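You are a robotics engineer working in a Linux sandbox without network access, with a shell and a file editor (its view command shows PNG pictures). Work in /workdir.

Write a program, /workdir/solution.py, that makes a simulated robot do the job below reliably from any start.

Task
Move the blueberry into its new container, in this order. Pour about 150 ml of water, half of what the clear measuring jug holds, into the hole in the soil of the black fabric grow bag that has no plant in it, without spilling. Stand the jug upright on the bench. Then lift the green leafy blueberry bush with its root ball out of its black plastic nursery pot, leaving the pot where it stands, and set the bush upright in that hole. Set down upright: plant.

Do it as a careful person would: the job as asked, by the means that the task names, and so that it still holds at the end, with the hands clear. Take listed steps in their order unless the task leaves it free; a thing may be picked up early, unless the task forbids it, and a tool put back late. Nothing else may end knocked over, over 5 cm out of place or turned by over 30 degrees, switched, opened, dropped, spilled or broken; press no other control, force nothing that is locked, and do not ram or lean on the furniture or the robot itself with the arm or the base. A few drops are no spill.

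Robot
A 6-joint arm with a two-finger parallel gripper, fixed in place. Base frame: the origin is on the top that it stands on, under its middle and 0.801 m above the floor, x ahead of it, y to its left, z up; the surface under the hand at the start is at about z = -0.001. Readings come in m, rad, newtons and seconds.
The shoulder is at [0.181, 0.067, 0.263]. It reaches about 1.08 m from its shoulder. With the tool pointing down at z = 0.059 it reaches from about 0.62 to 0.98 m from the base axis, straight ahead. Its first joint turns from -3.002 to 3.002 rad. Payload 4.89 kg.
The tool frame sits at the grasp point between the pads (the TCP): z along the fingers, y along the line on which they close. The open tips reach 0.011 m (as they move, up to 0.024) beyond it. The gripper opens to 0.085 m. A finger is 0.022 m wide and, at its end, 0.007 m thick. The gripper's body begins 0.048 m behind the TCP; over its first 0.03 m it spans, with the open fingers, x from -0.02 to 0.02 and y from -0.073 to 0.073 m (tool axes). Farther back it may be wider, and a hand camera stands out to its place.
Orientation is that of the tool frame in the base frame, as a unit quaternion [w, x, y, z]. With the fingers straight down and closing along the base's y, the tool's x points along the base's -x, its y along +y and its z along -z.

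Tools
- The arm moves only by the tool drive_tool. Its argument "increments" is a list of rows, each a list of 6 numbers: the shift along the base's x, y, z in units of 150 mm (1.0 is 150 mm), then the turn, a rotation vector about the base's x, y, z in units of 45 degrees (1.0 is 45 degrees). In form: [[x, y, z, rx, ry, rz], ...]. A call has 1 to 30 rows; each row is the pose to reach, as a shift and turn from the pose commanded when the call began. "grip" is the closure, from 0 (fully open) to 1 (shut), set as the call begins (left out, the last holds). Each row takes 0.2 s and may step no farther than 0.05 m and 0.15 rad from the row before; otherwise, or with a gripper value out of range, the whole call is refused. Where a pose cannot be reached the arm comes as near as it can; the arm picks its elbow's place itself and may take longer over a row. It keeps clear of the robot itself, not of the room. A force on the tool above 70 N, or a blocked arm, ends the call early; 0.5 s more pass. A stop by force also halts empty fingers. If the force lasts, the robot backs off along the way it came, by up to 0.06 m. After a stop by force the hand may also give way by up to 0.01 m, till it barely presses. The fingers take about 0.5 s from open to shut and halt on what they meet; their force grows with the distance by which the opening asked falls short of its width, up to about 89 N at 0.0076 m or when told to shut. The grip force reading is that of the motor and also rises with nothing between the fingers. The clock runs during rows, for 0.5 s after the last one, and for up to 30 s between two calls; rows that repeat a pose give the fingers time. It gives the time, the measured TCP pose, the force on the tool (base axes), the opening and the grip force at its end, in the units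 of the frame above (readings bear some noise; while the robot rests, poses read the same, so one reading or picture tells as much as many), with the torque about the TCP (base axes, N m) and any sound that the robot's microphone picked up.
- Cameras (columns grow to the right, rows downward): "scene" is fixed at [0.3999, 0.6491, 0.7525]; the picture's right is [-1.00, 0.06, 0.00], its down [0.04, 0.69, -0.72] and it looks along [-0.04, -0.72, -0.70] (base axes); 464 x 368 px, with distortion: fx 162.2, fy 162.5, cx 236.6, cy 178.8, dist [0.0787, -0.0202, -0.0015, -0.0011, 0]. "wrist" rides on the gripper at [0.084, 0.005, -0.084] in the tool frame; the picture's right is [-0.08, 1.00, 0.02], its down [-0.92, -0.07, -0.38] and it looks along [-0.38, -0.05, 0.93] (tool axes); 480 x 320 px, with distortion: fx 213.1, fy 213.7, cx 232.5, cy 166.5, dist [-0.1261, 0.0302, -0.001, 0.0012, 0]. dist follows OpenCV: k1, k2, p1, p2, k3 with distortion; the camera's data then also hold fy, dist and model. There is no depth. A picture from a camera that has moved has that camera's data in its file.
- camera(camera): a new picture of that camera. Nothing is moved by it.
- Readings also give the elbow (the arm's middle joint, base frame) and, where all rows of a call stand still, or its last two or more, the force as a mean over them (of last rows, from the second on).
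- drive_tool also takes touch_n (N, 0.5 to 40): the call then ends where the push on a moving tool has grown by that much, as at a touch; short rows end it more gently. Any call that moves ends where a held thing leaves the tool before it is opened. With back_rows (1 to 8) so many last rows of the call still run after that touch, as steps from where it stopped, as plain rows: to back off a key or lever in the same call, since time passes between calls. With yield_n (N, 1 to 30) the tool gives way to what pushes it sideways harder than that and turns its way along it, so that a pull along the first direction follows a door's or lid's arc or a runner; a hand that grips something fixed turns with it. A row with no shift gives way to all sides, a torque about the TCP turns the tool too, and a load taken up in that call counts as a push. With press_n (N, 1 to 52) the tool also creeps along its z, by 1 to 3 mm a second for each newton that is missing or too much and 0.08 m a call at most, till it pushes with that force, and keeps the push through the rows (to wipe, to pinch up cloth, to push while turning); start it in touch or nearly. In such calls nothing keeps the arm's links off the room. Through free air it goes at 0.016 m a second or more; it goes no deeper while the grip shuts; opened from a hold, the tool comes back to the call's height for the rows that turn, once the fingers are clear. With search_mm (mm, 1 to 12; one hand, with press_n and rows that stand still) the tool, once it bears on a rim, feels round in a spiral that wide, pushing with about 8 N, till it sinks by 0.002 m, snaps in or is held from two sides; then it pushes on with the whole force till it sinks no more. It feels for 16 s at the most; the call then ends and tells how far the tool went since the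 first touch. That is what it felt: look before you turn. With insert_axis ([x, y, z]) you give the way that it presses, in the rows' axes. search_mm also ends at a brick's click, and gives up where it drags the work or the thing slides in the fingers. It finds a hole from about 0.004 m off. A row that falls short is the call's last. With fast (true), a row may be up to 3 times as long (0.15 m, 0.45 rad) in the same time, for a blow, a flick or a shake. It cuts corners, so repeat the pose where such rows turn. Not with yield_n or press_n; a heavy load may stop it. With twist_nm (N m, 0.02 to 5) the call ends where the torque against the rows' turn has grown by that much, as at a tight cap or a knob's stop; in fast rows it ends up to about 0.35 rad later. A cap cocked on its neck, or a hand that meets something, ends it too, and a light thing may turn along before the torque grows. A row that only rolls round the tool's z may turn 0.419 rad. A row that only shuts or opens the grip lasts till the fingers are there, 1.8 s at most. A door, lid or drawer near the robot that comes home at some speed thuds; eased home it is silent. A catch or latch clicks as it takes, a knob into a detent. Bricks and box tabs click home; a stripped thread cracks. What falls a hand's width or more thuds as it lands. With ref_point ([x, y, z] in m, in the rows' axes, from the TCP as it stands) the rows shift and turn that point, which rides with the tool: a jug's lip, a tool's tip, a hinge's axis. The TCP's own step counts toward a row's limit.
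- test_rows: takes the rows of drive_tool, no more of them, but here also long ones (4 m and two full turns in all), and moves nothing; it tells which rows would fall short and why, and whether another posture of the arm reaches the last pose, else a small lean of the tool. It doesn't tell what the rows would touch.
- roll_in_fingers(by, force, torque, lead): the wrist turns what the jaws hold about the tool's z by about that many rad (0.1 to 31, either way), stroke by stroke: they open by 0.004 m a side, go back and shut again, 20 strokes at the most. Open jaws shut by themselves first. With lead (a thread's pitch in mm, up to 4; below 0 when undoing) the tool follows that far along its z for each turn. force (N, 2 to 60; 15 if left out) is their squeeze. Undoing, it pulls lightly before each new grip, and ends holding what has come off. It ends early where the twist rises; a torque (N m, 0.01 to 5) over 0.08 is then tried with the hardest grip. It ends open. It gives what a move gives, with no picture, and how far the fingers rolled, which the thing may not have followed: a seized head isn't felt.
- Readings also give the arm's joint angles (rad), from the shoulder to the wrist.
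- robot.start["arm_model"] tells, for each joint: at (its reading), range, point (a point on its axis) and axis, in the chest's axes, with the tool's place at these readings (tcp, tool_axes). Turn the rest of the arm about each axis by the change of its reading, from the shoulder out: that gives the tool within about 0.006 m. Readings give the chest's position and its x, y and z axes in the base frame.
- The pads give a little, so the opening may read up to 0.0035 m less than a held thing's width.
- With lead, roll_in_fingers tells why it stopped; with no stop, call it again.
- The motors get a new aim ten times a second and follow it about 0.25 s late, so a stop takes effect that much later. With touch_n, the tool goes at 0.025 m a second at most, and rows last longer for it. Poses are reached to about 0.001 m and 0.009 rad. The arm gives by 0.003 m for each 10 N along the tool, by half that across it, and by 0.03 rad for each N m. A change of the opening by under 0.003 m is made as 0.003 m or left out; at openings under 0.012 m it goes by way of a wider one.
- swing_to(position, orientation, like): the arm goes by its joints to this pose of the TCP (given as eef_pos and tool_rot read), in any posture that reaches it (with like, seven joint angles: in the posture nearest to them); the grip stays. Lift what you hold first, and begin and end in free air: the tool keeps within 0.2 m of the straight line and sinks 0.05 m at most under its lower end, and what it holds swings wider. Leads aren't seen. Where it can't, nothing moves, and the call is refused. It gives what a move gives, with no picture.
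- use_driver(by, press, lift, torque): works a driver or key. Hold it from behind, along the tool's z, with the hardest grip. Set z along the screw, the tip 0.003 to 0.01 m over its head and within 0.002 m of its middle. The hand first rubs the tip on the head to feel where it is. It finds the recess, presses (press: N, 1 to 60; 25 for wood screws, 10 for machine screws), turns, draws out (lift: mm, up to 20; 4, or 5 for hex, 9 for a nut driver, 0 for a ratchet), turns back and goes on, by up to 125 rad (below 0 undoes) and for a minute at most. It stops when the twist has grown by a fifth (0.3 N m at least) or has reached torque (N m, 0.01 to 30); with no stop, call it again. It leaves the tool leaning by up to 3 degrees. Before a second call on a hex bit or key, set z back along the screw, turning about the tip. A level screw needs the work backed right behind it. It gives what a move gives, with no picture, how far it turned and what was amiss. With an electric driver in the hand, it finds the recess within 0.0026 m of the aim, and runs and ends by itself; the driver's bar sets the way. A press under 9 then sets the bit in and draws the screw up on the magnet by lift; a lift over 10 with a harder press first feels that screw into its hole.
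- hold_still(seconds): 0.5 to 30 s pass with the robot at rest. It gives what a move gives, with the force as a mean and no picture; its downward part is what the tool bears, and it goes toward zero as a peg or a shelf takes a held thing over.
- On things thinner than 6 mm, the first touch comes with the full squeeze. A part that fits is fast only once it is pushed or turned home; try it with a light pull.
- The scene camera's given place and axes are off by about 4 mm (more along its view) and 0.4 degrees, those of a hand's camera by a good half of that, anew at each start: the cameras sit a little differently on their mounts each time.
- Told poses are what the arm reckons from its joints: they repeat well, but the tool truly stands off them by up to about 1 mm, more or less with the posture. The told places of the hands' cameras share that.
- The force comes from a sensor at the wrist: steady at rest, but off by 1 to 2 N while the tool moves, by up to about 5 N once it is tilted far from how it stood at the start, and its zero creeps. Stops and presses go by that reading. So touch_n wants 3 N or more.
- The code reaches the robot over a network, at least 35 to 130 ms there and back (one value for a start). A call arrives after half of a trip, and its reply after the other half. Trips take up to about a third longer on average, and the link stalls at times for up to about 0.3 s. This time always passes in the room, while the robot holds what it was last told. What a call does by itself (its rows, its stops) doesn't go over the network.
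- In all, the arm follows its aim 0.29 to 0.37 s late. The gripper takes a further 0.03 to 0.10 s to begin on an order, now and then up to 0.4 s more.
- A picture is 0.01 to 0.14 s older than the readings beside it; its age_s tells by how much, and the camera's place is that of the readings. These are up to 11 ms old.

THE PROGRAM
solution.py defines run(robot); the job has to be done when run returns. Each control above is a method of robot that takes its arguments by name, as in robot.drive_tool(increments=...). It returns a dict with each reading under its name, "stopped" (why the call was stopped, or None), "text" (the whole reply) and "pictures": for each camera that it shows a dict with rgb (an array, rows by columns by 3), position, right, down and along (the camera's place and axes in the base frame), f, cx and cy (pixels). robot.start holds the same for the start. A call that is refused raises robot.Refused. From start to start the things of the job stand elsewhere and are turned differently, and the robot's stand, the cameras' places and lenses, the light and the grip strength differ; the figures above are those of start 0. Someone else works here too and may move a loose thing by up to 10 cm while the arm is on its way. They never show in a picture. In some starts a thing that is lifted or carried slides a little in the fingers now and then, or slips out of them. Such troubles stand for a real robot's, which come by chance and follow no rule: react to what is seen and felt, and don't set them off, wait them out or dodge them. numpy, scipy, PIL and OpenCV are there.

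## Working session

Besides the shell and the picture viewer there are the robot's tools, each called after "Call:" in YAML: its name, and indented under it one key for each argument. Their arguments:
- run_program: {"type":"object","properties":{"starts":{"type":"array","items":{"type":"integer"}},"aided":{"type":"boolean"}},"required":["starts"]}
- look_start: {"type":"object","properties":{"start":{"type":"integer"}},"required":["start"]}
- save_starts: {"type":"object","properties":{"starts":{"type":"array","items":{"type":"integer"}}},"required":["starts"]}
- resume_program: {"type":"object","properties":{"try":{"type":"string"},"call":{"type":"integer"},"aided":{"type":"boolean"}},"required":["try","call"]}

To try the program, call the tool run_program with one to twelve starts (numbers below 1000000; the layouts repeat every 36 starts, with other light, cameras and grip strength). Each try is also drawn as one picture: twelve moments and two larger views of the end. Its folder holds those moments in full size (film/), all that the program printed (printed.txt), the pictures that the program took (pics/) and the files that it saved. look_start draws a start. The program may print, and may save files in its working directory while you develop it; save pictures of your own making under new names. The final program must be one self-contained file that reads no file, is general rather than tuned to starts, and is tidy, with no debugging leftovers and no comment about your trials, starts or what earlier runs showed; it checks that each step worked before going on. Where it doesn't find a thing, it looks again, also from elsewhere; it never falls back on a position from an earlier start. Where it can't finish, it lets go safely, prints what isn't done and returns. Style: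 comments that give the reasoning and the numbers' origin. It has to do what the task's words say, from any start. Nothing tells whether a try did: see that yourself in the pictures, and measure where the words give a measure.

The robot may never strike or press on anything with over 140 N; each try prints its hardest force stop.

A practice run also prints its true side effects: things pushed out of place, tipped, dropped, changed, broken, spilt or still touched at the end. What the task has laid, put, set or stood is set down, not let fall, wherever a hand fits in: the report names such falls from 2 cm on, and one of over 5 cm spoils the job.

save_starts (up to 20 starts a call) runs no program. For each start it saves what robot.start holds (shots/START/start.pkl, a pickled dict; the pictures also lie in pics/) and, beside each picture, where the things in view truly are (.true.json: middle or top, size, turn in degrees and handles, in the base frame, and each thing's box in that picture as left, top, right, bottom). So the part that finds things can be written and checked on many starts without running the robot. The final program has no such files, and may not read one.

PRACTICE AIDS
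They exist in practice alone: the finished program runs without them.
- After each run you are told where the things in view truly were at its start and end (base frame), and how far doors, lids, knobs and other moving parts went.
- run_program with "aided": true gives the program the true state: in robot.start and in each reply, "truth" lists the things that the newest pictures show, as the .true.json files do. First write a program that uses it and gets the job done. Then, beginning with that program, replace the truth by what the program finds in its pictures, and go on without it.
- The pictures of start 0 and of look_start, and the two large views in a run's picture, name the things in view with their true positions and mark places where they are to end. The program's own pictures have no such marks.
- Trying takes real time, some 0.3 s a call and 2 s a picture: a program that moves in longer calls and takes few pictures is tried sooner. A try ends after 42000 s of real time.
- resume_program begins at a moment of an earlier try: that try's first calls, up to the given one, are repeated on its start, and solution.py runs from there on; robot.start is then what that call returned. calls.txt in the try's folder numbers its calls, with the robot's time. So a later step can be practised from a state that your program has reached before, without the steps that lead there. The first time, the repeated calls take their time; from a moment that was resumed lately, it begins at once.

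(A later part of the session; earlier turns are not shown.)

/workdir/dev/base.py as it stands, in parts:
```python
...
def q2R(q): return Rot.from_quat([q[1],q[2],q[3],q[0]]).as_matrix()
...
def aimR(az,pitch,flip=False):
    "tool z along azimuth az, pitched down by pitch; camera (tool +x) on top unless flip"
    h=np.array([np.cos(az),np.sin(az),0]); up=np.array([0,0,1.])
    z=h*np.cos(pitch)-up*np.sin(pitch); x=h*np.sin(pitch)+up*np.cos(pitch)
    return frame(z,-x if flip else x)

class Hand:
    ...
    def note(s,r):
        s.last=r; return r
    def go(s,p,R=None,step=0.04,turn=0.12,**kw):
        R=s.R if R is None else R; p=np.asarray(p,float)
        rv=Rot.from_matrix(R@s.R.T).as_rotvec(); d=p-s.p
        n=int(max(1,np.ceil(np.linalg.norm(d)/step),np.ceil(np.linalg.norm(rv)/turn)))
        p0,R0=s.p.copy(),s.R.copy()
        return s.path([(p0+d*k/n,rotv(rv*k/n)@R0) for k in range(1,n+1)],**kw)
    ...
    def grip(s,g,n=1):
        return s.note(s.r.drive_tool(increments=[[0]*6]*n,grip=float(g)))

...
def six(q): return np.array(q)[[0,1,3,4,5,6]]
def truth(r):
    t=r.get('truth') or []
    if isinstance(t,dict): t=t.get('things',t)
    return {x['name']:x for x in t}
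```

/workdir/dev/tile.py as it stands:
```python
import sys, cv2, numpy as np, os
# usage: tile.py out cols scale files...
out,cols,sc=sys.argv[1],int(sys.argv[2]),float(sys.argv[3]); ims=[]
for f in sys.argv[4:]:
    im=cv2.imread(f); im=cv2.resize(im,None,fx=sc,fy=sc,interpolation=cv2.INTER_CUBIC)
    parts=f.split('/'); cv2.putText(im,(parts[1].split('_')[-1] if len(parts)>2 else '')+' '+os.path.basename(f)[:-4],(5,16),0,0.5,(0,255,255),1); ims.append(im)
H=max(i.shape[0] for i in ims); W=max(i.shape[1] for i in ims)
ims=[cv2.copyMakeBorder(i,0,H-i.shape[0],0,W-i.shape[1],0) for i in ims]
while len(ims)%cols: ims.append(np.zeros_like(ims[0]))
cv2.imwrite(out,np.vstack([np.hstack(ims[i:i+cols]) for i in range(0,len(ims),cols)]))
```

View /workdir/dev/a.png

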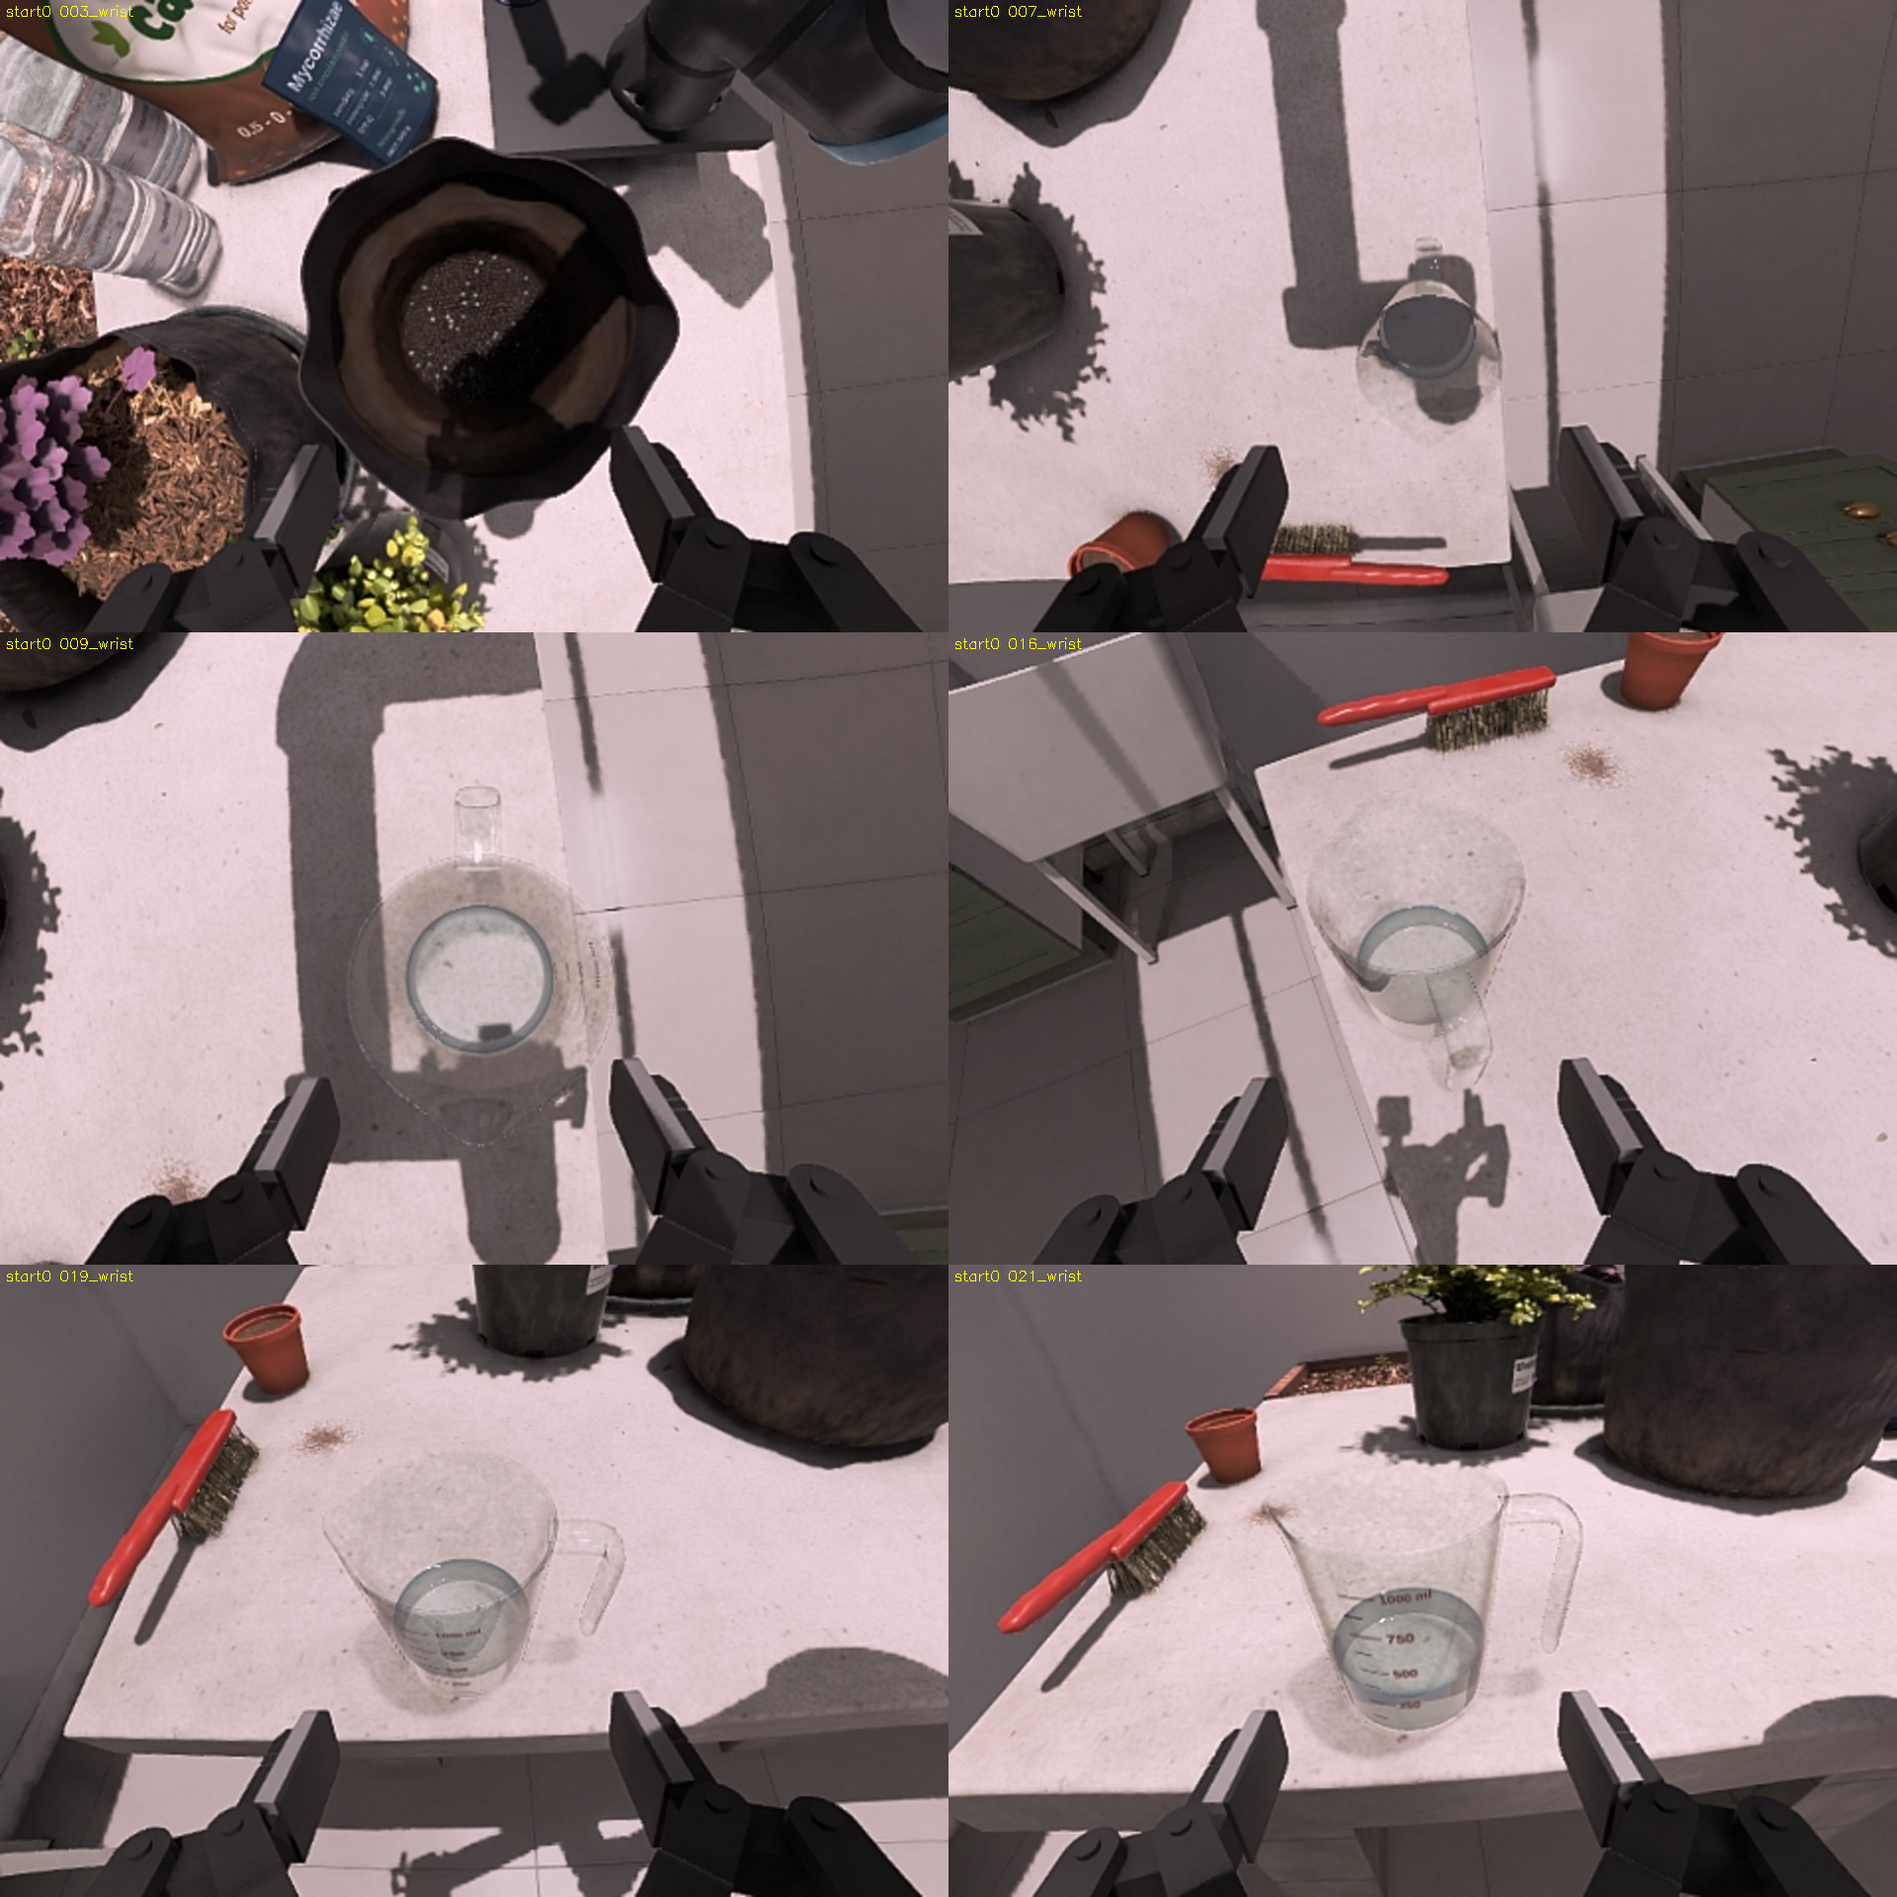

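View /workdir/dev/b.png

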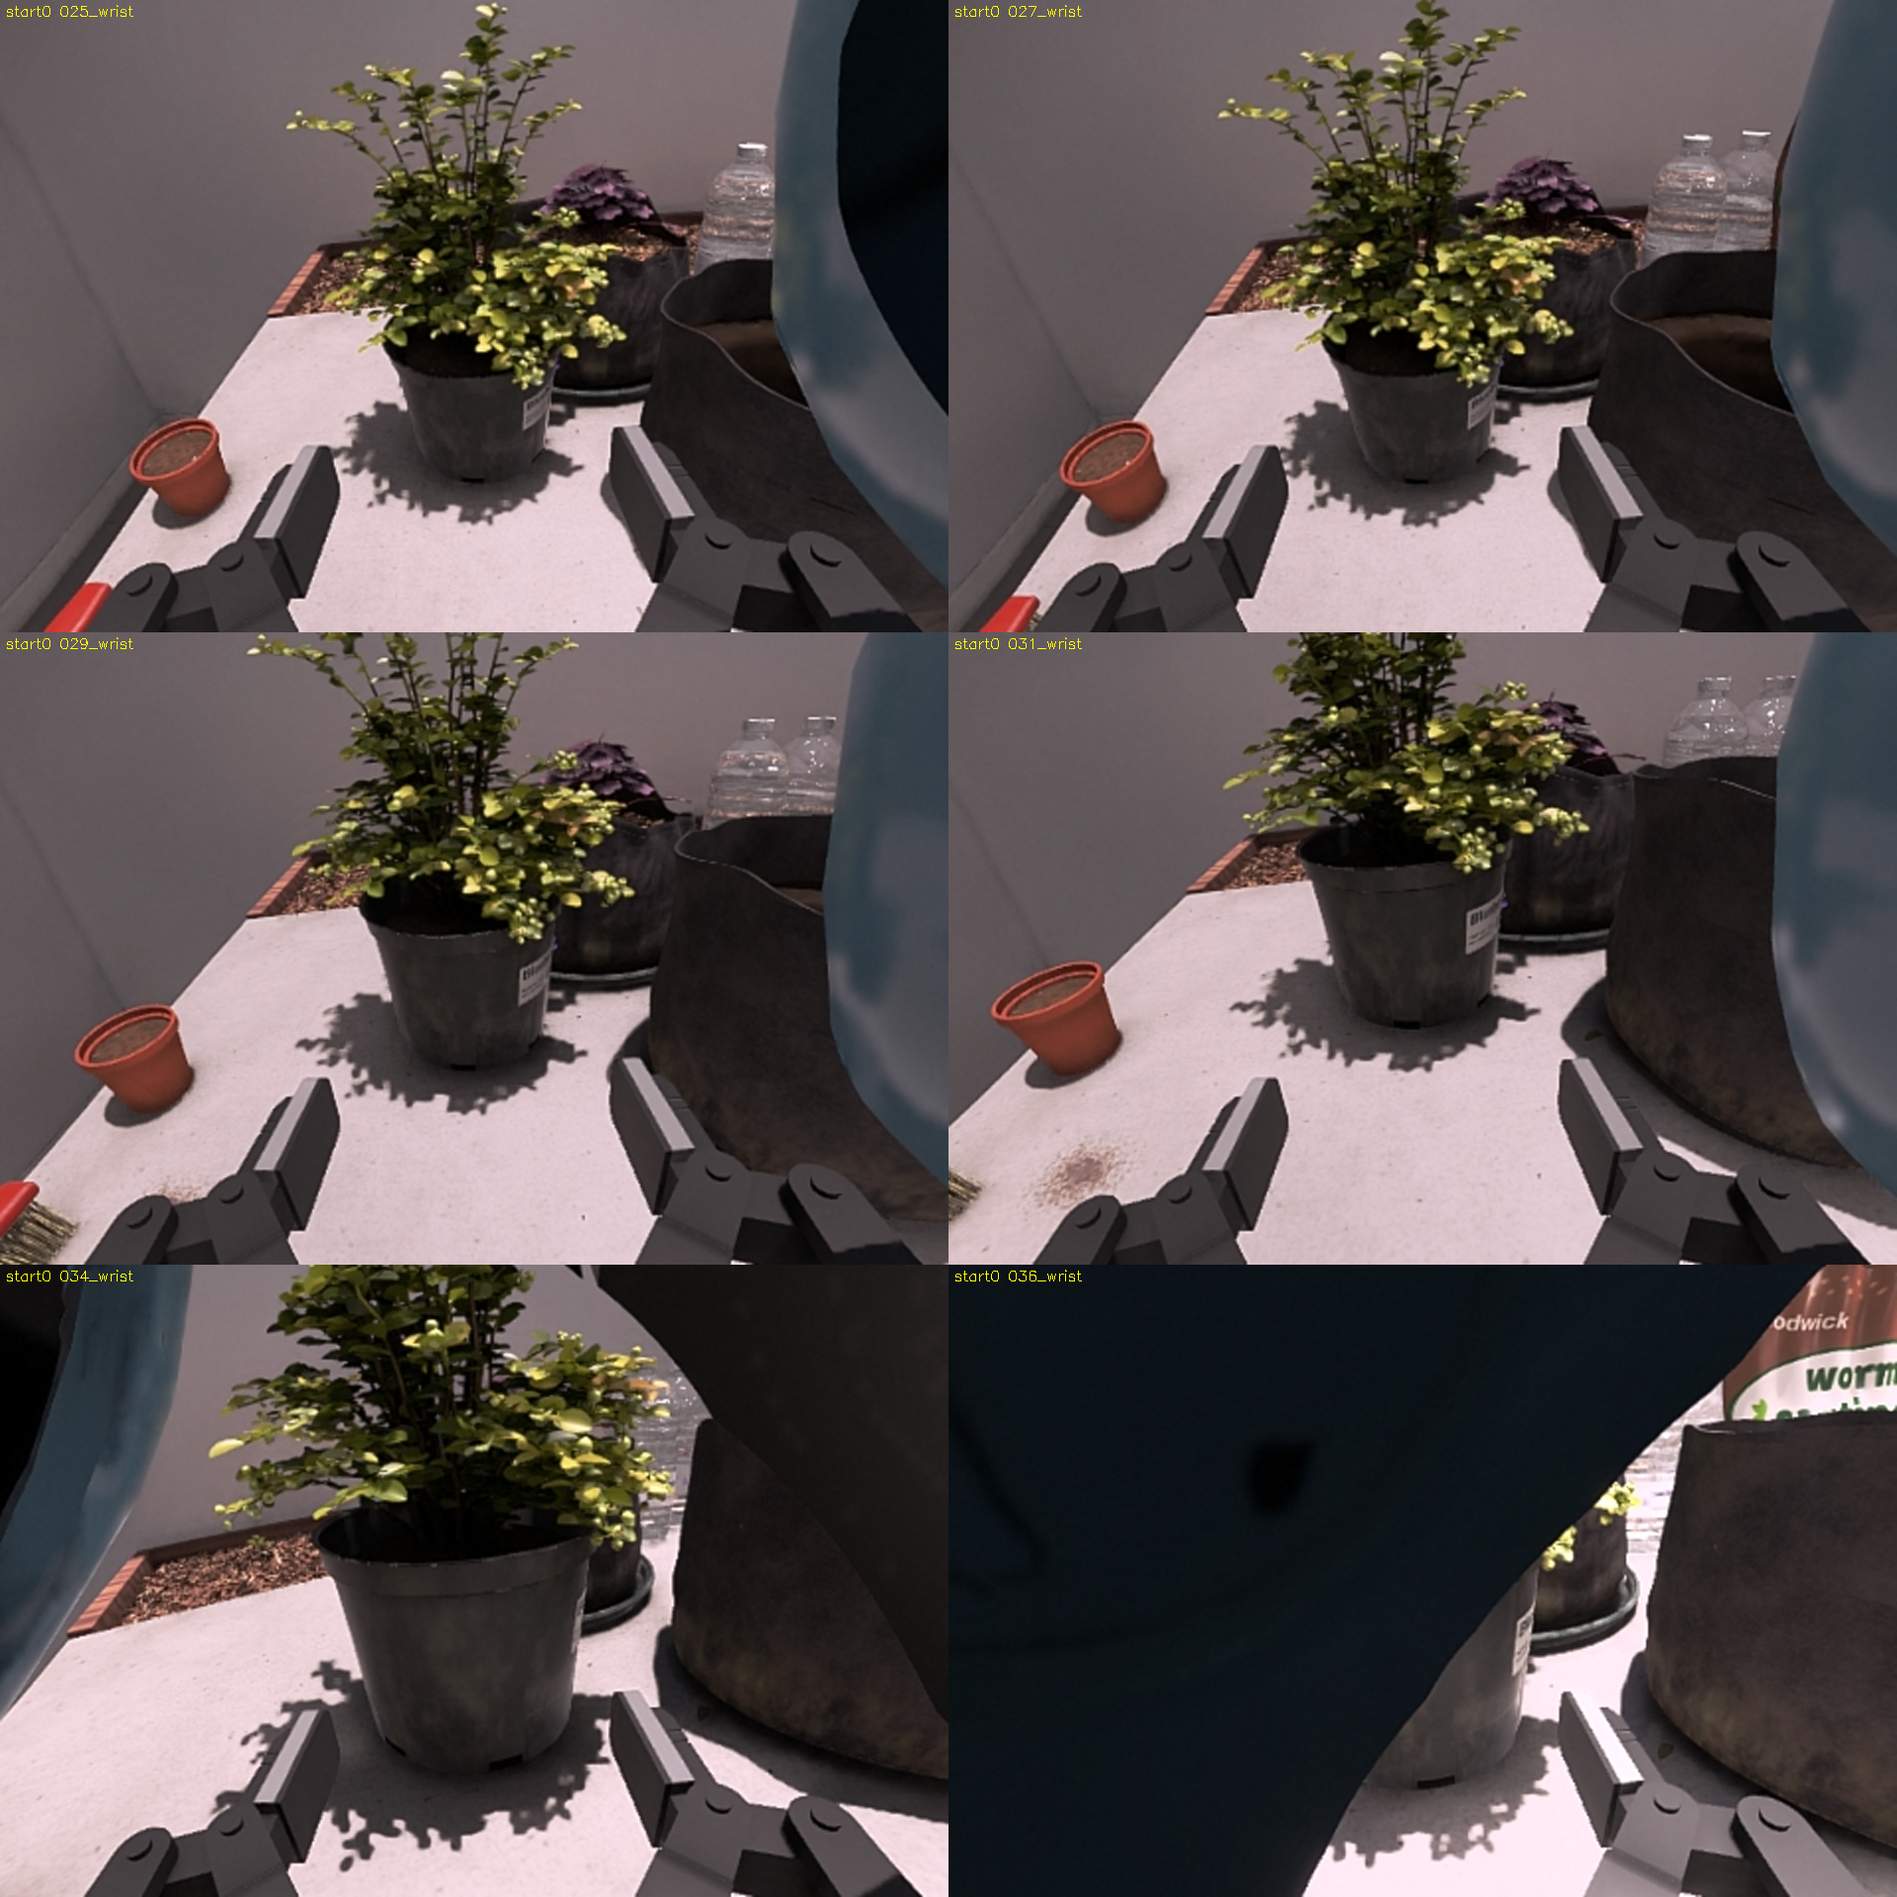

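```bash
cd /workdir && cat > dev/kin.py <<'E'
UP=np.array([0,0,1.])
class UR:
    def __init__(s,start):
        m=start['arm_model']; idx=[0,1,3,4,5,6]
        P=np.array(m['point'])[idx]; A=np.array(m['axis'])[idx]; at=np.array(m['at'])[idx]
        s.rng=np.array(m['range'])[idx]; s.O=P[0]+np.array(start['chest position'])
        l=A[1]; flat=lambda v: np.linalg.norm(v-l*(v@l))
        s.a=flat(P[2]-P[1]); s.b=flat(P[3]-P[2]); s.side=(P[4]-P[0])@l
        s.c=abs((P[5]-P[4])@A[4]); s.d=(np.array(m['tcp'])-P[4])@A[5]
    def fk(s,q):
        r=np.array([np.cos(q[0]),np.sin(q[0]),0]); l=np.cross(UP,r)
        u=lambda t:r*np.sin(t)+UP*np.cos(t)
        E=s.O+s.a*u(q[1]); F=E+s.b*u(q[1]+q[2]); ph=q[1]+q[2]-q[3]
        a5=u(ph+np.pi/2); z=-u(ph)*np.sin(q[4])+l*np.cos(q[4])
        W=F+s.side*l+s.c*a5
        x0=-a5; x=x0*np.cos(q[5])+np.cross(z,x0)*np.sin(q[5])
        return W+s.d*z,np.column_stack([x,np.cross(z,x),z]),(l,E,F,W,a5)
    def ik(s,p,R,sg=1):
        z=R[:,2]; W=p-s.d*z-s.O; rho=np.hypot(W[0],W[1])
        if rho<s.side+0.01: return None
        q1=np.arctan2(W[1],W[0])-np.arcsin(s.side/rho)
        r=np.array([np.cos(q1),np.sin(q1),0]); l=np.array([-r[1],r[0],0])
        q5=sg*np.arccos(np.clip(z@l,-1,1))
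        ph=np.arctan2(-sg*(z@r),-sg*z[2]); a5=r*np.cos(ph)-UP*np.sin(ph)
        F=W-s.c*a5; fr,fz=F@r,F[2]
        c=(fr*fr+fz*fz-s.a**2-s.b**2)/(2*s.a*s.b)
        if abs(c)>1: return None
        q3=np.arccos(c); q2=np.arctan2(fr,fz)-np.arctan2(s.b*np.sin(q3),s.a+s.b*c)
        q4=(q2+q3-ph-s.rng[3,0]+0.18)%(2*np.pi)+s.rng[3,0]-0.18
        q6=np.arctan2(R[:,0]@np.cross(z,-a5),-R[:,0]@a5)
        q=np.array([q1,q2,q3,q4,q5,q6])
        if np.any(q<s.rng[:,0]) or np.any(q>s.rng[:,1]): return None
        return q
    def balls(s,q):
        p,R,(l,E,F,W,a5)=s.fk(q); out=[]
        def seg(a,b,r,n):
            for t in np.linspace(0,1,n): out.append([*(a+(b-a)*t),r])
        seg(s.O+0.138*l,E+0.138*l,0.06,8); seg(E,E+0.138*l,0.06,3); seg(E+0.007*l,F+0.007*l,0.045,9)
        seg(F-0.02*l,F+s.side*l,0.045,4); seg(F+s.side*l-0.015*a5,W,0.045,4); seg(W-0.02*R[:,2],p-0.1*R[:,2],0.045,5)
        out.append([*(p+R@[0.084,0,-0.09]),0.035])
        return np.array(out)
def cyl_gap(B,c,r,h):
    dr=np.hypot(B[:,0]-c[0],B[:,1]-c[1])-r; dz=B[:,2]-h
    return (np.where((dr>0)&(dz>0),np.hypot(dr,dz),np.maximum(dr,dz))-B[:,3]).min()
E
cat > dev/t1.py <<'E'
exec(open('dev/base.py').read()); exec(open('dev/kin.py').read())
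np.set_printoptions(precision=3,suppress=True,linewidth=200)
for s in (0,5,14):
    st=pickle.load(open(f'shots/{s}/start.pkl','rb')); u=UR(st); print(u.a,u.b,u.c,u.d,u.side,u.O)
    print(u.ik(np.array(st['eef_pos']),q2R(st['tool_rot'])),six(st['joint angles']))
print(u.ik(np.array([0.7934, 0.2682, 0.1317]),q2R([0.421, 0.573, -0.56, 0.426])), u.fk(six([0.449, 1.517, 0.0, 0.066, 0.627, 2.628, -0.557]))[0])
print(u.ik(np.array([0.7031, -0.0299, 0.3371]),q2R([-0.467, -0.532, 0.532, -0.464])),[0.117, 0.6, 0.0, 1.44, 1.311, 2.962, -0.834])
pot=np.array([0.703,-0.399]); bag=np.array([0.355,-0.255])
for name,p in (('pot',[*pot,0.22]),('hole',[*bag,0.26])):
  for sg in (1,-1):
    print(name,sg)
    for pitch in (0,15,30,45,60):
        row=[]
        for az in range(-180,1,15):
            q=u.ik(np.array(p),aimR(np.radians(az),np.radians(pitch)),sg)
            row.append('     -    ' if q is None else '%4d:%3d/%d'%(az,1000*cyl_gap(u.balls(q)[:-3],bag,0.18,0.246),q[2]*10))
        print(pitch,' '.join(row))
E
python3 dev/t1.py
```

```text
0.4250605947487241 0.39199803209968537 0.09997088000000004 0.24205049999999997 0.13405858999999998 [0.06  0.    0.263]
[-1.062  0.027  1.396  1.423  1.571 -1.062] [-1.063  0.028  1.396  1.422  1.571 -1.063]
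0.4249925058428269 0.39198331770477146 0.10003516999999998 0.24200717 0.13398014 [0.06  0.    0.263]
[-0.567 -0.191  1.645  1.455  1.572 -0.567] [-0.567 -0.192  1.644  1.454  1.571 -0.567]
0.42498931893952896 0.39203500031638583 0.10005970000000003 0.24199966 0.13402866 [ 0.06  -0.     0.263]
[-1.605 -0.149  1.724  1.575  1.571 -1.605] [-1.606 -0.148  1.723  1.574  1.571 -1.606]
[ 0.449  1.528  0.042  0.613  2.628 -0.556] [0.793 0.268 0.131]
[ 0.116  0.6    1.443  1.316  2.963 -0.839] [0.117, 0.6, 0.0, 1.44, 1.311, 2.962, -0.834]
pot 1
0      -          -          -          -          -          -          -          -          -          -          -          -          -    
15      -          -          -     -135:101/6 -120: 95/11 -105: 19/13  -90:-15/14  -75:-54/16  -60:-93/17      -          -      -15:-111/18    0:-92/17
30      -          -     -150: 74/3 -135:126/8 -120:112/12 -105: 50/14  -90: -1/15  -75:-27/16  -60:-34/17      -      -30:-48/18  -15:-43/18    0:-30/18
45      -     -165: 62/2 -150:110/6 -135:134/9 -120:134/12 -105: 90/14  -90: 56/15  -75: 40/16  -60: 25/17      -      -30: 20/18  -15: 26/18    0: 40/17
60 -180: 90/5 -165:108/7 -150:124/8 -135:138/10 -120:148/12 -105:129/13  -90:109/14  -75: 97/15  -60: 87/16      -      -30: 82/16  -15: 87/16    0: 97/16
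pot -1
0      -          -          -          -          -          -      -90: 82/13  -75: 37/15  -60:  7/16  -45:-57/17  -30:-71/18  -15:-70/17    0:-57/16
15      -          -          -          -          -     -105: 70/4  -90:125/10  -75: 78/13  -60: 23/15  -45: -9/16  -30:-13/16  -15:-13/16    0: -9/14
30      -          -          -          -          -          -      -90:123/8  -75: 97/11  -60: 65/13  -45: 42/14  -30: 32/14  -15: 32/14    0: 42/12
45      -          -          -          -          -          -      -90:104/6  -75:124/9  -60:102/10  -45: 86/11  -30: 78/12  -15: 78/11    0: 86/10
60      -          -          -          -          -          -          -      -75: 97/6  -60:107/7  -45:110/8  -30:106/8  -15: 96/8    0: 81/7
hole 1
0 -180:-30/15 -165:-30/16 -150:-30/17 -135:-30/19      -          -          -          -          -          -          -      -15:-30/27    0:-30/25
15 -180: 15/16 -165: 15/17 -150: 15/19 -135: 15/21 -120: 15/23 -105:-28/25  -90:-52/26  -75:  0/27      -          -          -          -        0: 15/26
30 -180: 59/17 -165: 59/18 -150: 59/20 -135: 59/21 -120: 59/23 -105: 47/25  -90: 20/26  -75: 32/27      -          -          -      -15: 37/28    0: 39/26
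45 -180: 96/18 -165: 96/19 -150: 96/20 -135: 96/22 -120: 96/23 -105: 96/24  -90: 85/25  -75: 83/26      -      -45: 85/28  -30: 69/27  -15: 58/26    0: 55/25
60 -180:125/19 -165:125/20 -150:125/21 -135:125/22 -120:125/23 -105:125/24  -90:125/24  -75:125/25      -      -45:108/26  -30: 93/25  -15: 83/25    0: 78/24
hole -1
0      -          -          -          -          -     -105:-30/22  -90:-30/24  -75:-30/26  -60:-30/27      -      -30:-30/28      -          -    
15 -180:-26/14 -165:-33/15 -150:-54/16      -     -120:  6/18 -105: 15/20  -90: 15/22  -75: 15/24  -60: 15/26  -45: 15/26  -30: 15/26  -15: 15/25    0: 15/24
30 -180: 23/14 -165: 19/15      -          -     -120: 59/18 -105: 59/19  -90: 59/21  -75: 59/23  -60: 59/24  -45: 59/24  -30: 44/24  -15: 37/23    0: 39/22
45 -180: 83/14      -          -     -135: 96/17 -120: 96/18 -105: 96/19  -90: 96/20  -75: 96/21  -60: 96/22  -45: 93/22  -30: 69/22  -15: 58/22    0: 55/21
60      -          -          -     -135:125/17 -120:125/17 -105:125/18  -90:125/19  -75:125/20  -60:125/20  -45:108/20  -30: 93/20  -15: 83/20    0: 78/20
```

```bash
cd /workdir && cat > dev/ex2.py <<'E'
def run(robot):
    T=truth(robot.start); h=Hand(robot); u=UR(robot.start)
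    pot=np.array([0.703,-0.399,0])
    def say(n):
        r=h.last; print(n,r['clock'],r['eef_pos'],r.get('mean force',r['wrist_force']),r['moment'],r['finger_gap'],r['gripper_force'],r['stopped'])
    def shot(n):
        r=robot.camera(camera='wrist'); say(n); return r
    az=np.radians(-110); R=aimR(az,np.radians(35)); d=np.array([np.cos(az),np.sin(az),0])
    h.go([0.6,-0.05,0.5])
    h.go(pot-0.25*d+[0,0,0.4],R); r=shot('a'); print(r['truth'])
    h.grip(1)
    for z in (0.42,0.34,0.28,0.23):
        h.go(pot-0.22*d+[0,0,z]); 
        if z<0.3: shot('b')
        h.go(pot-0.0*d+[0,0,z],touch_n=3,step=0.02); say(('probe',z)); print('  along',(np.array(h.last['eef_pos'])-pot)@d)
        h.go(pot-0.22*d+[0,0,z])
    h.grip(0)
    h.go(pot-0.2*d+[0,0,0.2],aimR(az,np.radians(15))); shot('c')
    h.go(pot-0.14*d+[0,0,0.13],aimR(az,np.radians(15))); r=shot('c'); print(r['truth'])
    h.go(pot-0.16*d+[0,0,0.23],R)
    h.go(pot-0.08*d+[0,0,0.23],R); shot('d')
    for i in range(12):
        h.note(robot.hold_still(seconds=[1,1,1,1,3,3,3,3,10,10,30,30][i])); say('still')
E
cat dev/base.py dev/kin.py dev/ex2.py > solution.py
```

```text
(no output)
```

Call:
run_program:
  starts: [0]
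  aided: true

```text
start 0: the program ran to its end; ended at 148 s after 38 calls; force stops 0; side effects: blueberry is still touched; picture: runs/005_start0/film.png
truly, at the start (base frame, m): measuring jug middle [0.791, 0.129, 0.072], turned 176.0 degrees; open grow bag middle [0.355, -0.256, 0.076], turned -178.0 degrees; potting bench top [0.127, -0.35, -0.001], turned -178.0 degrees; blueberry plant middle [0.692, -0.417, 0.26], turned -178.0 degrees; planting hole top [0.355, -0.255, 0.04], turned -178.0 degrees; grow bag rim middle [0.354, -0.256, 0.193]
truly, at the end (base frame, m): measuring jug middle [0.791, 0.129, 0.072], turned 176.0 degrees; open grow bag middle [0.355, -0.256, 0.076], turned -178.0 degrees; potting bench top [0.127, -0.35, -0.001], turned -178.0 degrees; blueberry plant middle [0.677, -0.457, 0.262], turned -178.0 degrees; black nursery pot middle [0.693, -0.429, 0.096], turned -125.0 degrees; dry leaf middle [0.532, -0.277, 0.002], turned -154.0 degrees; grow bag rim middle [0.354, -0.256, 0.193]; sown clay pot middle [1.091, -0.309, 0.045], turned -178.0 degrees; planted grow bag middle [0.497, -0.652, 0.163], turned -177.0 degrees
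black nursery pot', 'centre': [0.703, -0.399, 0.092], 'size': [0.223, 0.223, 0.186], 'yaw': -125.0, 'tilt': 0, 'foot_top_z': [-0.001, 0.186]}, {'name': 'dry leaf', 'centre': [0.532, -0.277, 0.002], 'size': [0.025, 0.01, 0.005], 'yaw': -154.0, 'tilt': 0, 'foot_top_z': [-0.001, 0.004]}, {'name': 'sown clay pot', 'centre': [1.091, -0.309, 0.045], 'size': [0.108, 0.105, 0.091], 'yaw': -178.0, 'tilt': 0, 'foot_top_z': [-0.001, 0.09]}, {'name': 'grow bag rim', 'centre': [0.354, -0.256, 0.193], 'corners': [[0.401, -0.417, 0.235], [0.515, -0.229, 0.149], [0.367, -0.082, 0.238], [0.187, -0.283, 0.233]], 'top_z': 0.246}, {'name': 'hand brush', 'centre': [1.104, -0.009, 0.038], 'size': [0.284, 0.036, 0.078], 'yaw': -92.0, 'tilt': 0, 'foot_top_z': [-0.001, 0.077], 'handles': [[1.106, 0.076, 0.062]]}]
STOP None 0.016270470316466026 clock: 45.9
eef_pos: [0.7326, -0.3143, 0.243]
tool_rot: [-0.387, -0.507, 0.726, -0.258]
wrist_force: [9.1, 17.6, 18.4]
moment: [0.06, -0.45, 0.37]
finger_gap: 0.0865
gripper_force: 5.3
joint angles: [-0.349, 0.777, 0.0, 1.281, 2.021, 2.538, -1.55]
elbow: [0.3419, -0.095, 0.566]
joints allow a turn about the tool's z of: [4.538, -1.396]
chest position: [-0.0, 0.0002, 0.2629]
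chest axes: [[1.0, 0.0, 0.0004], [0.0, 1.0, -0.0003], [-0.0004, 0.0003, 1.0]]
d 45.9 [0.7326, -0.3143, 0.243] [9.1, 17.6, 18.4] [0.06, -0.45, 0.37] 0.0865 5.3 None
still 47.5 [0.7327, -0.3192, 0.2358] [6.27, 12.47, 9.9] [-0.26, -0.31, -0.15] 0.0851 0.1 None
still 49.0 [0.7322, -0.3201, 0.2339] [5.33, 11.64, 7.67] [-0.28, -0.23, 0.02] 0.0851 0.1 None
still 50.6 [0.7317, -0.3205, 0.2328] [5.54, 10.31, 5.84] [-0.25, -0.26, 0.0] 0.0851 0.0 None
still 52.1 [0.7317, -0.3209, 0.2319] [5.27, 9.4, 4.12] [-0.31, -0.26, -0.08] 0.0851 0.1 None
still 55.6 [0.7317, -0.3211, 0.2309] [6.47, 8.69, 1.95] [-0.3, -0.33, -0.06] 0.0851 0.1 None
still 59.2 [0.7314, -0.3215, 0.2304] [6.28, 7.72, 0.54] [-0.32, -0.3, -0.07] 0.0851 0.0 None
still 62.7 [0.7311, -0.3218, 0.2298] [5.82, 7.03, -0.41] [-0.28, -0.29, -0.06] 0.0849 0.0 None
still 66.2 [0.7309, -0.3221, 0.2294] [5.38, 6.42, -1.28] [-0.24, -0.29, -0.08] 0.0849 0.1 None
still 76.8 [0.7302, -0.3227, 0.2282] [4.7, 5.36, -2.73] [-0.16, -0.25, -0.11] 0.0849 0.1 None
still 87.3 [0.7304, -0.323, 0.2276] [3.98, 4.33, -4.34] [-0.19, -0.22, -0.09] 0.0844 0.1 None
still 117.8 [0.7303, -0.3232, 0.2275] [3.56, 3.9, -5.04] [-0.15, -0.25, -0.06] 0.0844 0.0 None
still 148.4 [0.7302, -0.3233, 0.2274] [3.26, 3.6, -5.03] [-0.12, -0.26, -0.05] 0.0844 0.1 None
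```

```bash
cd /workdir; cut -c1-1500 runs/005_start0/printed.txt | grep -v -E "^(chest|elbow|joints allow|tool_rot|joint ang|finger_gap|gripper_f)" | head -50; P=runs/005_start0/pics; python3 dev/tile.py dev/a.png 2 2 $(ls $P/*wrist.png | tail -n +2)
```

```text
a 6.1 [0.7887, -0.1639, 0.4004] [1.2, 1.2, 1.1] [0.0, 0.08, -0.16] 0.0851 0.1 None
[{'name': 'measuring jug', 'centre': [0.791, 0.129, 0.072], 'size': [0.173, 0.12, 0.145], 'yaw': 176.0, 'tilt': 0, 'foot_top_z': [-0.001, 0.144], 'handles': [[0.711, 0.135, 0.079]]}, {'name': 'open grow bag', 'centre': [0.355, -0.256, 0.076], 'size': [0.334, 0.335, 0.153], 'yaw': -178.0, 'tilt': 0, 'foot_top_z': [-0.001, 0.154]}, {'name': 'blueberry plant', 'centre': [0.692, -0.417, 0.26], 'size': [0.357, 0.321, 0.512], 'yaw': -178.0, 'tilt': 0, 'foot_top_z': [0.002, 0.517]}, {'name': 'black nursery pot', 'centre': [0.703, -0.399, 0.093], 'size': [0.223, 0.223, 0.186], 'yaw': -126.0, 'tilt': 0, 'foot_top_z': [-0.001, 0.186]}]
STOP stopped in row 8: the force on the tool changed by as much as was asked; the commanded pose now lies on the row's line, as far along as the tool got 0.08257003088288148 clock: 14.8
eef_pos: [0.7312, -0.3214, 0.4191]
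wrist_force: [1.8, 1.0, -0.2]
moment: [0.0, 0.05, -0.21]
stopped in row 8: the force on the tool changed by as much as was asked; the commanded pose now lies on the row's line, as far along as the tool got
('probe', 0.42) 14.8 [0.7312, -0.3214, 0.4191] [1.8, 1.0, -0.2] [0.0, 0.05, -0.21] 0.0 70.7 stopped in row 8: the force on the tool changed by as much as was asked; the commanded pose now lies on the row's line, as far along as the tool got
  along -0.08256511541477035
STOP stopped in row 7: the force on the tool changed by as much as was asked; the commanded pose now lies on the row's line, as far along as the tool got 0.10215189670290027 clock: 23.2
eef_pos: [0.7379, -0.303, 0.341]
wrist_force: [1.8, 1.4, 1.9]
moment: [-0.02, 0.07, -0.12]
stopped in row 7: the force on the tool changed by as much as was asked; the commanded pose now lies on the row's line, as far along as the tool got
('probe', 0.34) 23.2 [0.7379, -0.303, 0.341] [1.8, 1.4, 1.9] [-0.02, 0.07, -0.12] 0.0 71.0 stopped in row 7: the force on the tool changed by as much as was asked; the commanded pose now lies on the row's line, as far along as the tool got
  along -0.10214699459751309
b 25.6 [0.7787, -0.1923, 0.2801] [1.4, 1.0, 2.1] [0.12, 0.05, -0.18] 0.0 70.8 None
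STOP stopped in row 6: the force on the tool changed by as much as was asked; the commanded pose now lies on the row's line, as far along as the tool got 0.12249073434345968 clock: 30.5
eef_pos: [0.7449, -0.2839, 0.2794]
wrist_force: [1.6, 1.0, 1.5]
moment: [0.06, 0.1, -0.2]
stopped in row 6: the force on the tool changed by as much as was asked; the commanded pose now lies on the row's line, as far along as the tool got
('probe', 0.28) 30.5 [0.7449, -0.2839, 0.2794] [1.6, 1.0, 1.5] [0.06, 0.1, -0.2] 0.0 71.0 stopped in row 6: the force on the tool changed by as much as was asked; the commanded pose now lies on the row's line, as far along as the tool got
  along -0.12248926465780363
b 32.9 [0.7786, -0.1917, 0.2303] [1.1, 1.0, 1.5] [0.05, 0.05, -0.14] 0.0 70.6 None
STOP stopped in row 6: the force on the tool changed by as much as was asked; the commanded pose now lies on the row's line, as far along as the tool got 0.12387360493664505 clock: 37.9
eef_pos: [0.7451, -0.2825, 0.2299]
wrist_force: [1.5, 0.8, -0.4]
moment: [0.02, 0.06, -0.18]
stopped in row 6: the force on the tool changed by as much as was asked; the commanded pose now lies on the row's line, as far along as the tool got
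('probe', 0.23) 37.9 [0.7451, -0.2825, 0.2299] [1.5, 0.8, -0.4] [0.02, 0.06, -0.18] 0.0 70.9 stopped in row 6: the force on the tool changed by as much as was asked; the commanded pose now lies on the row's line, as far along as the tool got
  along -0.12387323835556904
c 42.1 [0.7721, -0.211, 0.2006] [1.7, 1.6, 2.2] [0.2, 0.0, -0.25] 0.0851 0.0 None
STOP None 0.01056857377839265 clock: 43.5
eef_pos: [0.7537, -0.2614, 0.1382]
wrist_force: [1.3, 1.9, 2.7]
moment: [0.25, -0.04, -0.17]
out of reach, approached as far as the arm can: row 3 (row 3: the arm would meet the robot's body; short by 0.01 m and 0.0 rad)
c 43.5 [0.7537, -0.2614, 0.1382] [1.3, 1.9, 2.7] [0.25, -0.04, -0.17] 0.0851 0.0 None
[{'name': 'measuring jug', 'centre': [0.791, 0.129, 0.072], 'size': [0.173, 0.12, 0.145], 'yaw': 176.0, 'tilt': 0, 'foot_top_z': [-0.001, 0.144], 'handles': [[0.711, 0.135, 0.079]]}, {'name': 'open grow bag', 'centre': [0.355, -0.256, 0.076], 'size': [0.334, 0.335, 0.153], 'yaw': -178.0, 'tilt': 0, 'foot_top_z': [-0.001, 0.154]}, {'name': 'blueberry plant', 'centre': [0.69, -0.417, 0.259], 'size': [0.357, 0.321, 0.512], 'yaw': -178.0, 'tilt': 0, 'foot_top_z': [0.002, 0.517]}, {'name': 'black nursery pot', 'centre': [0.703, -0.399, 0.092], 'size': [0.223, 0.223, 0.186], 'yaw': -125.0, 'tilt': 0, 'foot_top_z': [-0.001, 0.186]}, {'name': 'dry leaf', 'centre': [0.532, -0.277, 0.002], 'size': [0.025, 0.01, 0.005], 'yaw': -154.0, 'tilt': 0, 'foot_top_z': [-0.001, 0.004]}, {'name': 'sown clay pot', 'centre': [1.091, -0.309, 0.045], 'size': [0.108, 0.105, 0.091], 'yaw': -178.0, 'tilt': 0, 'foot_top_z': [-0.001, 0.09]}, {'name': 'grow bag rim', 'centre': [0.354, -0.256, 0.193], 'corners': [[0.401, -0.417, 0.235], [0.515, -0.229, 0.149], [0.367, -0.082, 0.238], [0.187, -0.283, 0.233]], 'top_z':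 0.246}, {'name': 'hand brush', 'centre': [1.104, -0.009, 0.038], 'size': [0.284, 0.036, 0.078], 'yaw': -92.0, 'tilt': 0, 'foot_top_z': [-0.001, 0.077], 'handles': [[1.106, 0.076, 0.062]]}]
STOP None 0.016270470316466026 clock: 45.9
eef_pos: [0.7326, -0.3143, 0.243]
wrist_force: [9.1, 17.6, 18.4]
moment: [0.06, -0.45, 0.37]
d 45.9 [0.7326, -0.3143, 0.243] [9.1, 17.6, 18.4] [0.06, -0.45, 0.37] 0.0865 5.3 None
still 47.5 [0.7327, -0.3192, 0.2358] [6.27, 12.47, 9.9] [-0.26, -0.31, -0.15] 0.0851 0.1 None
still 49.0 [0.7322, -0.3201, 0.2339] [5.33, 11.64, 7.67] [-0.28, -0.23, 0.02] 0.0851 0.1 None
still 50.6 [0.7317, -0.3205, 0.2328] [5.54, 10.31, 5.84] [-0.25, -0.26, 0.0] 0.0851 0.0 None
still 52.1 [0.7317, -0.3209, 0.2319] [5.27, 9.4, 4.12] [-0.31, -0.26, -0.08] 0.0851 0.1 None
still 55.6 [0.7317, -0.3211, 0.2309] [6.47, 8.69, 1.95] [-0.3, -0.33, -0.06] 0.0851 0.1 None
```

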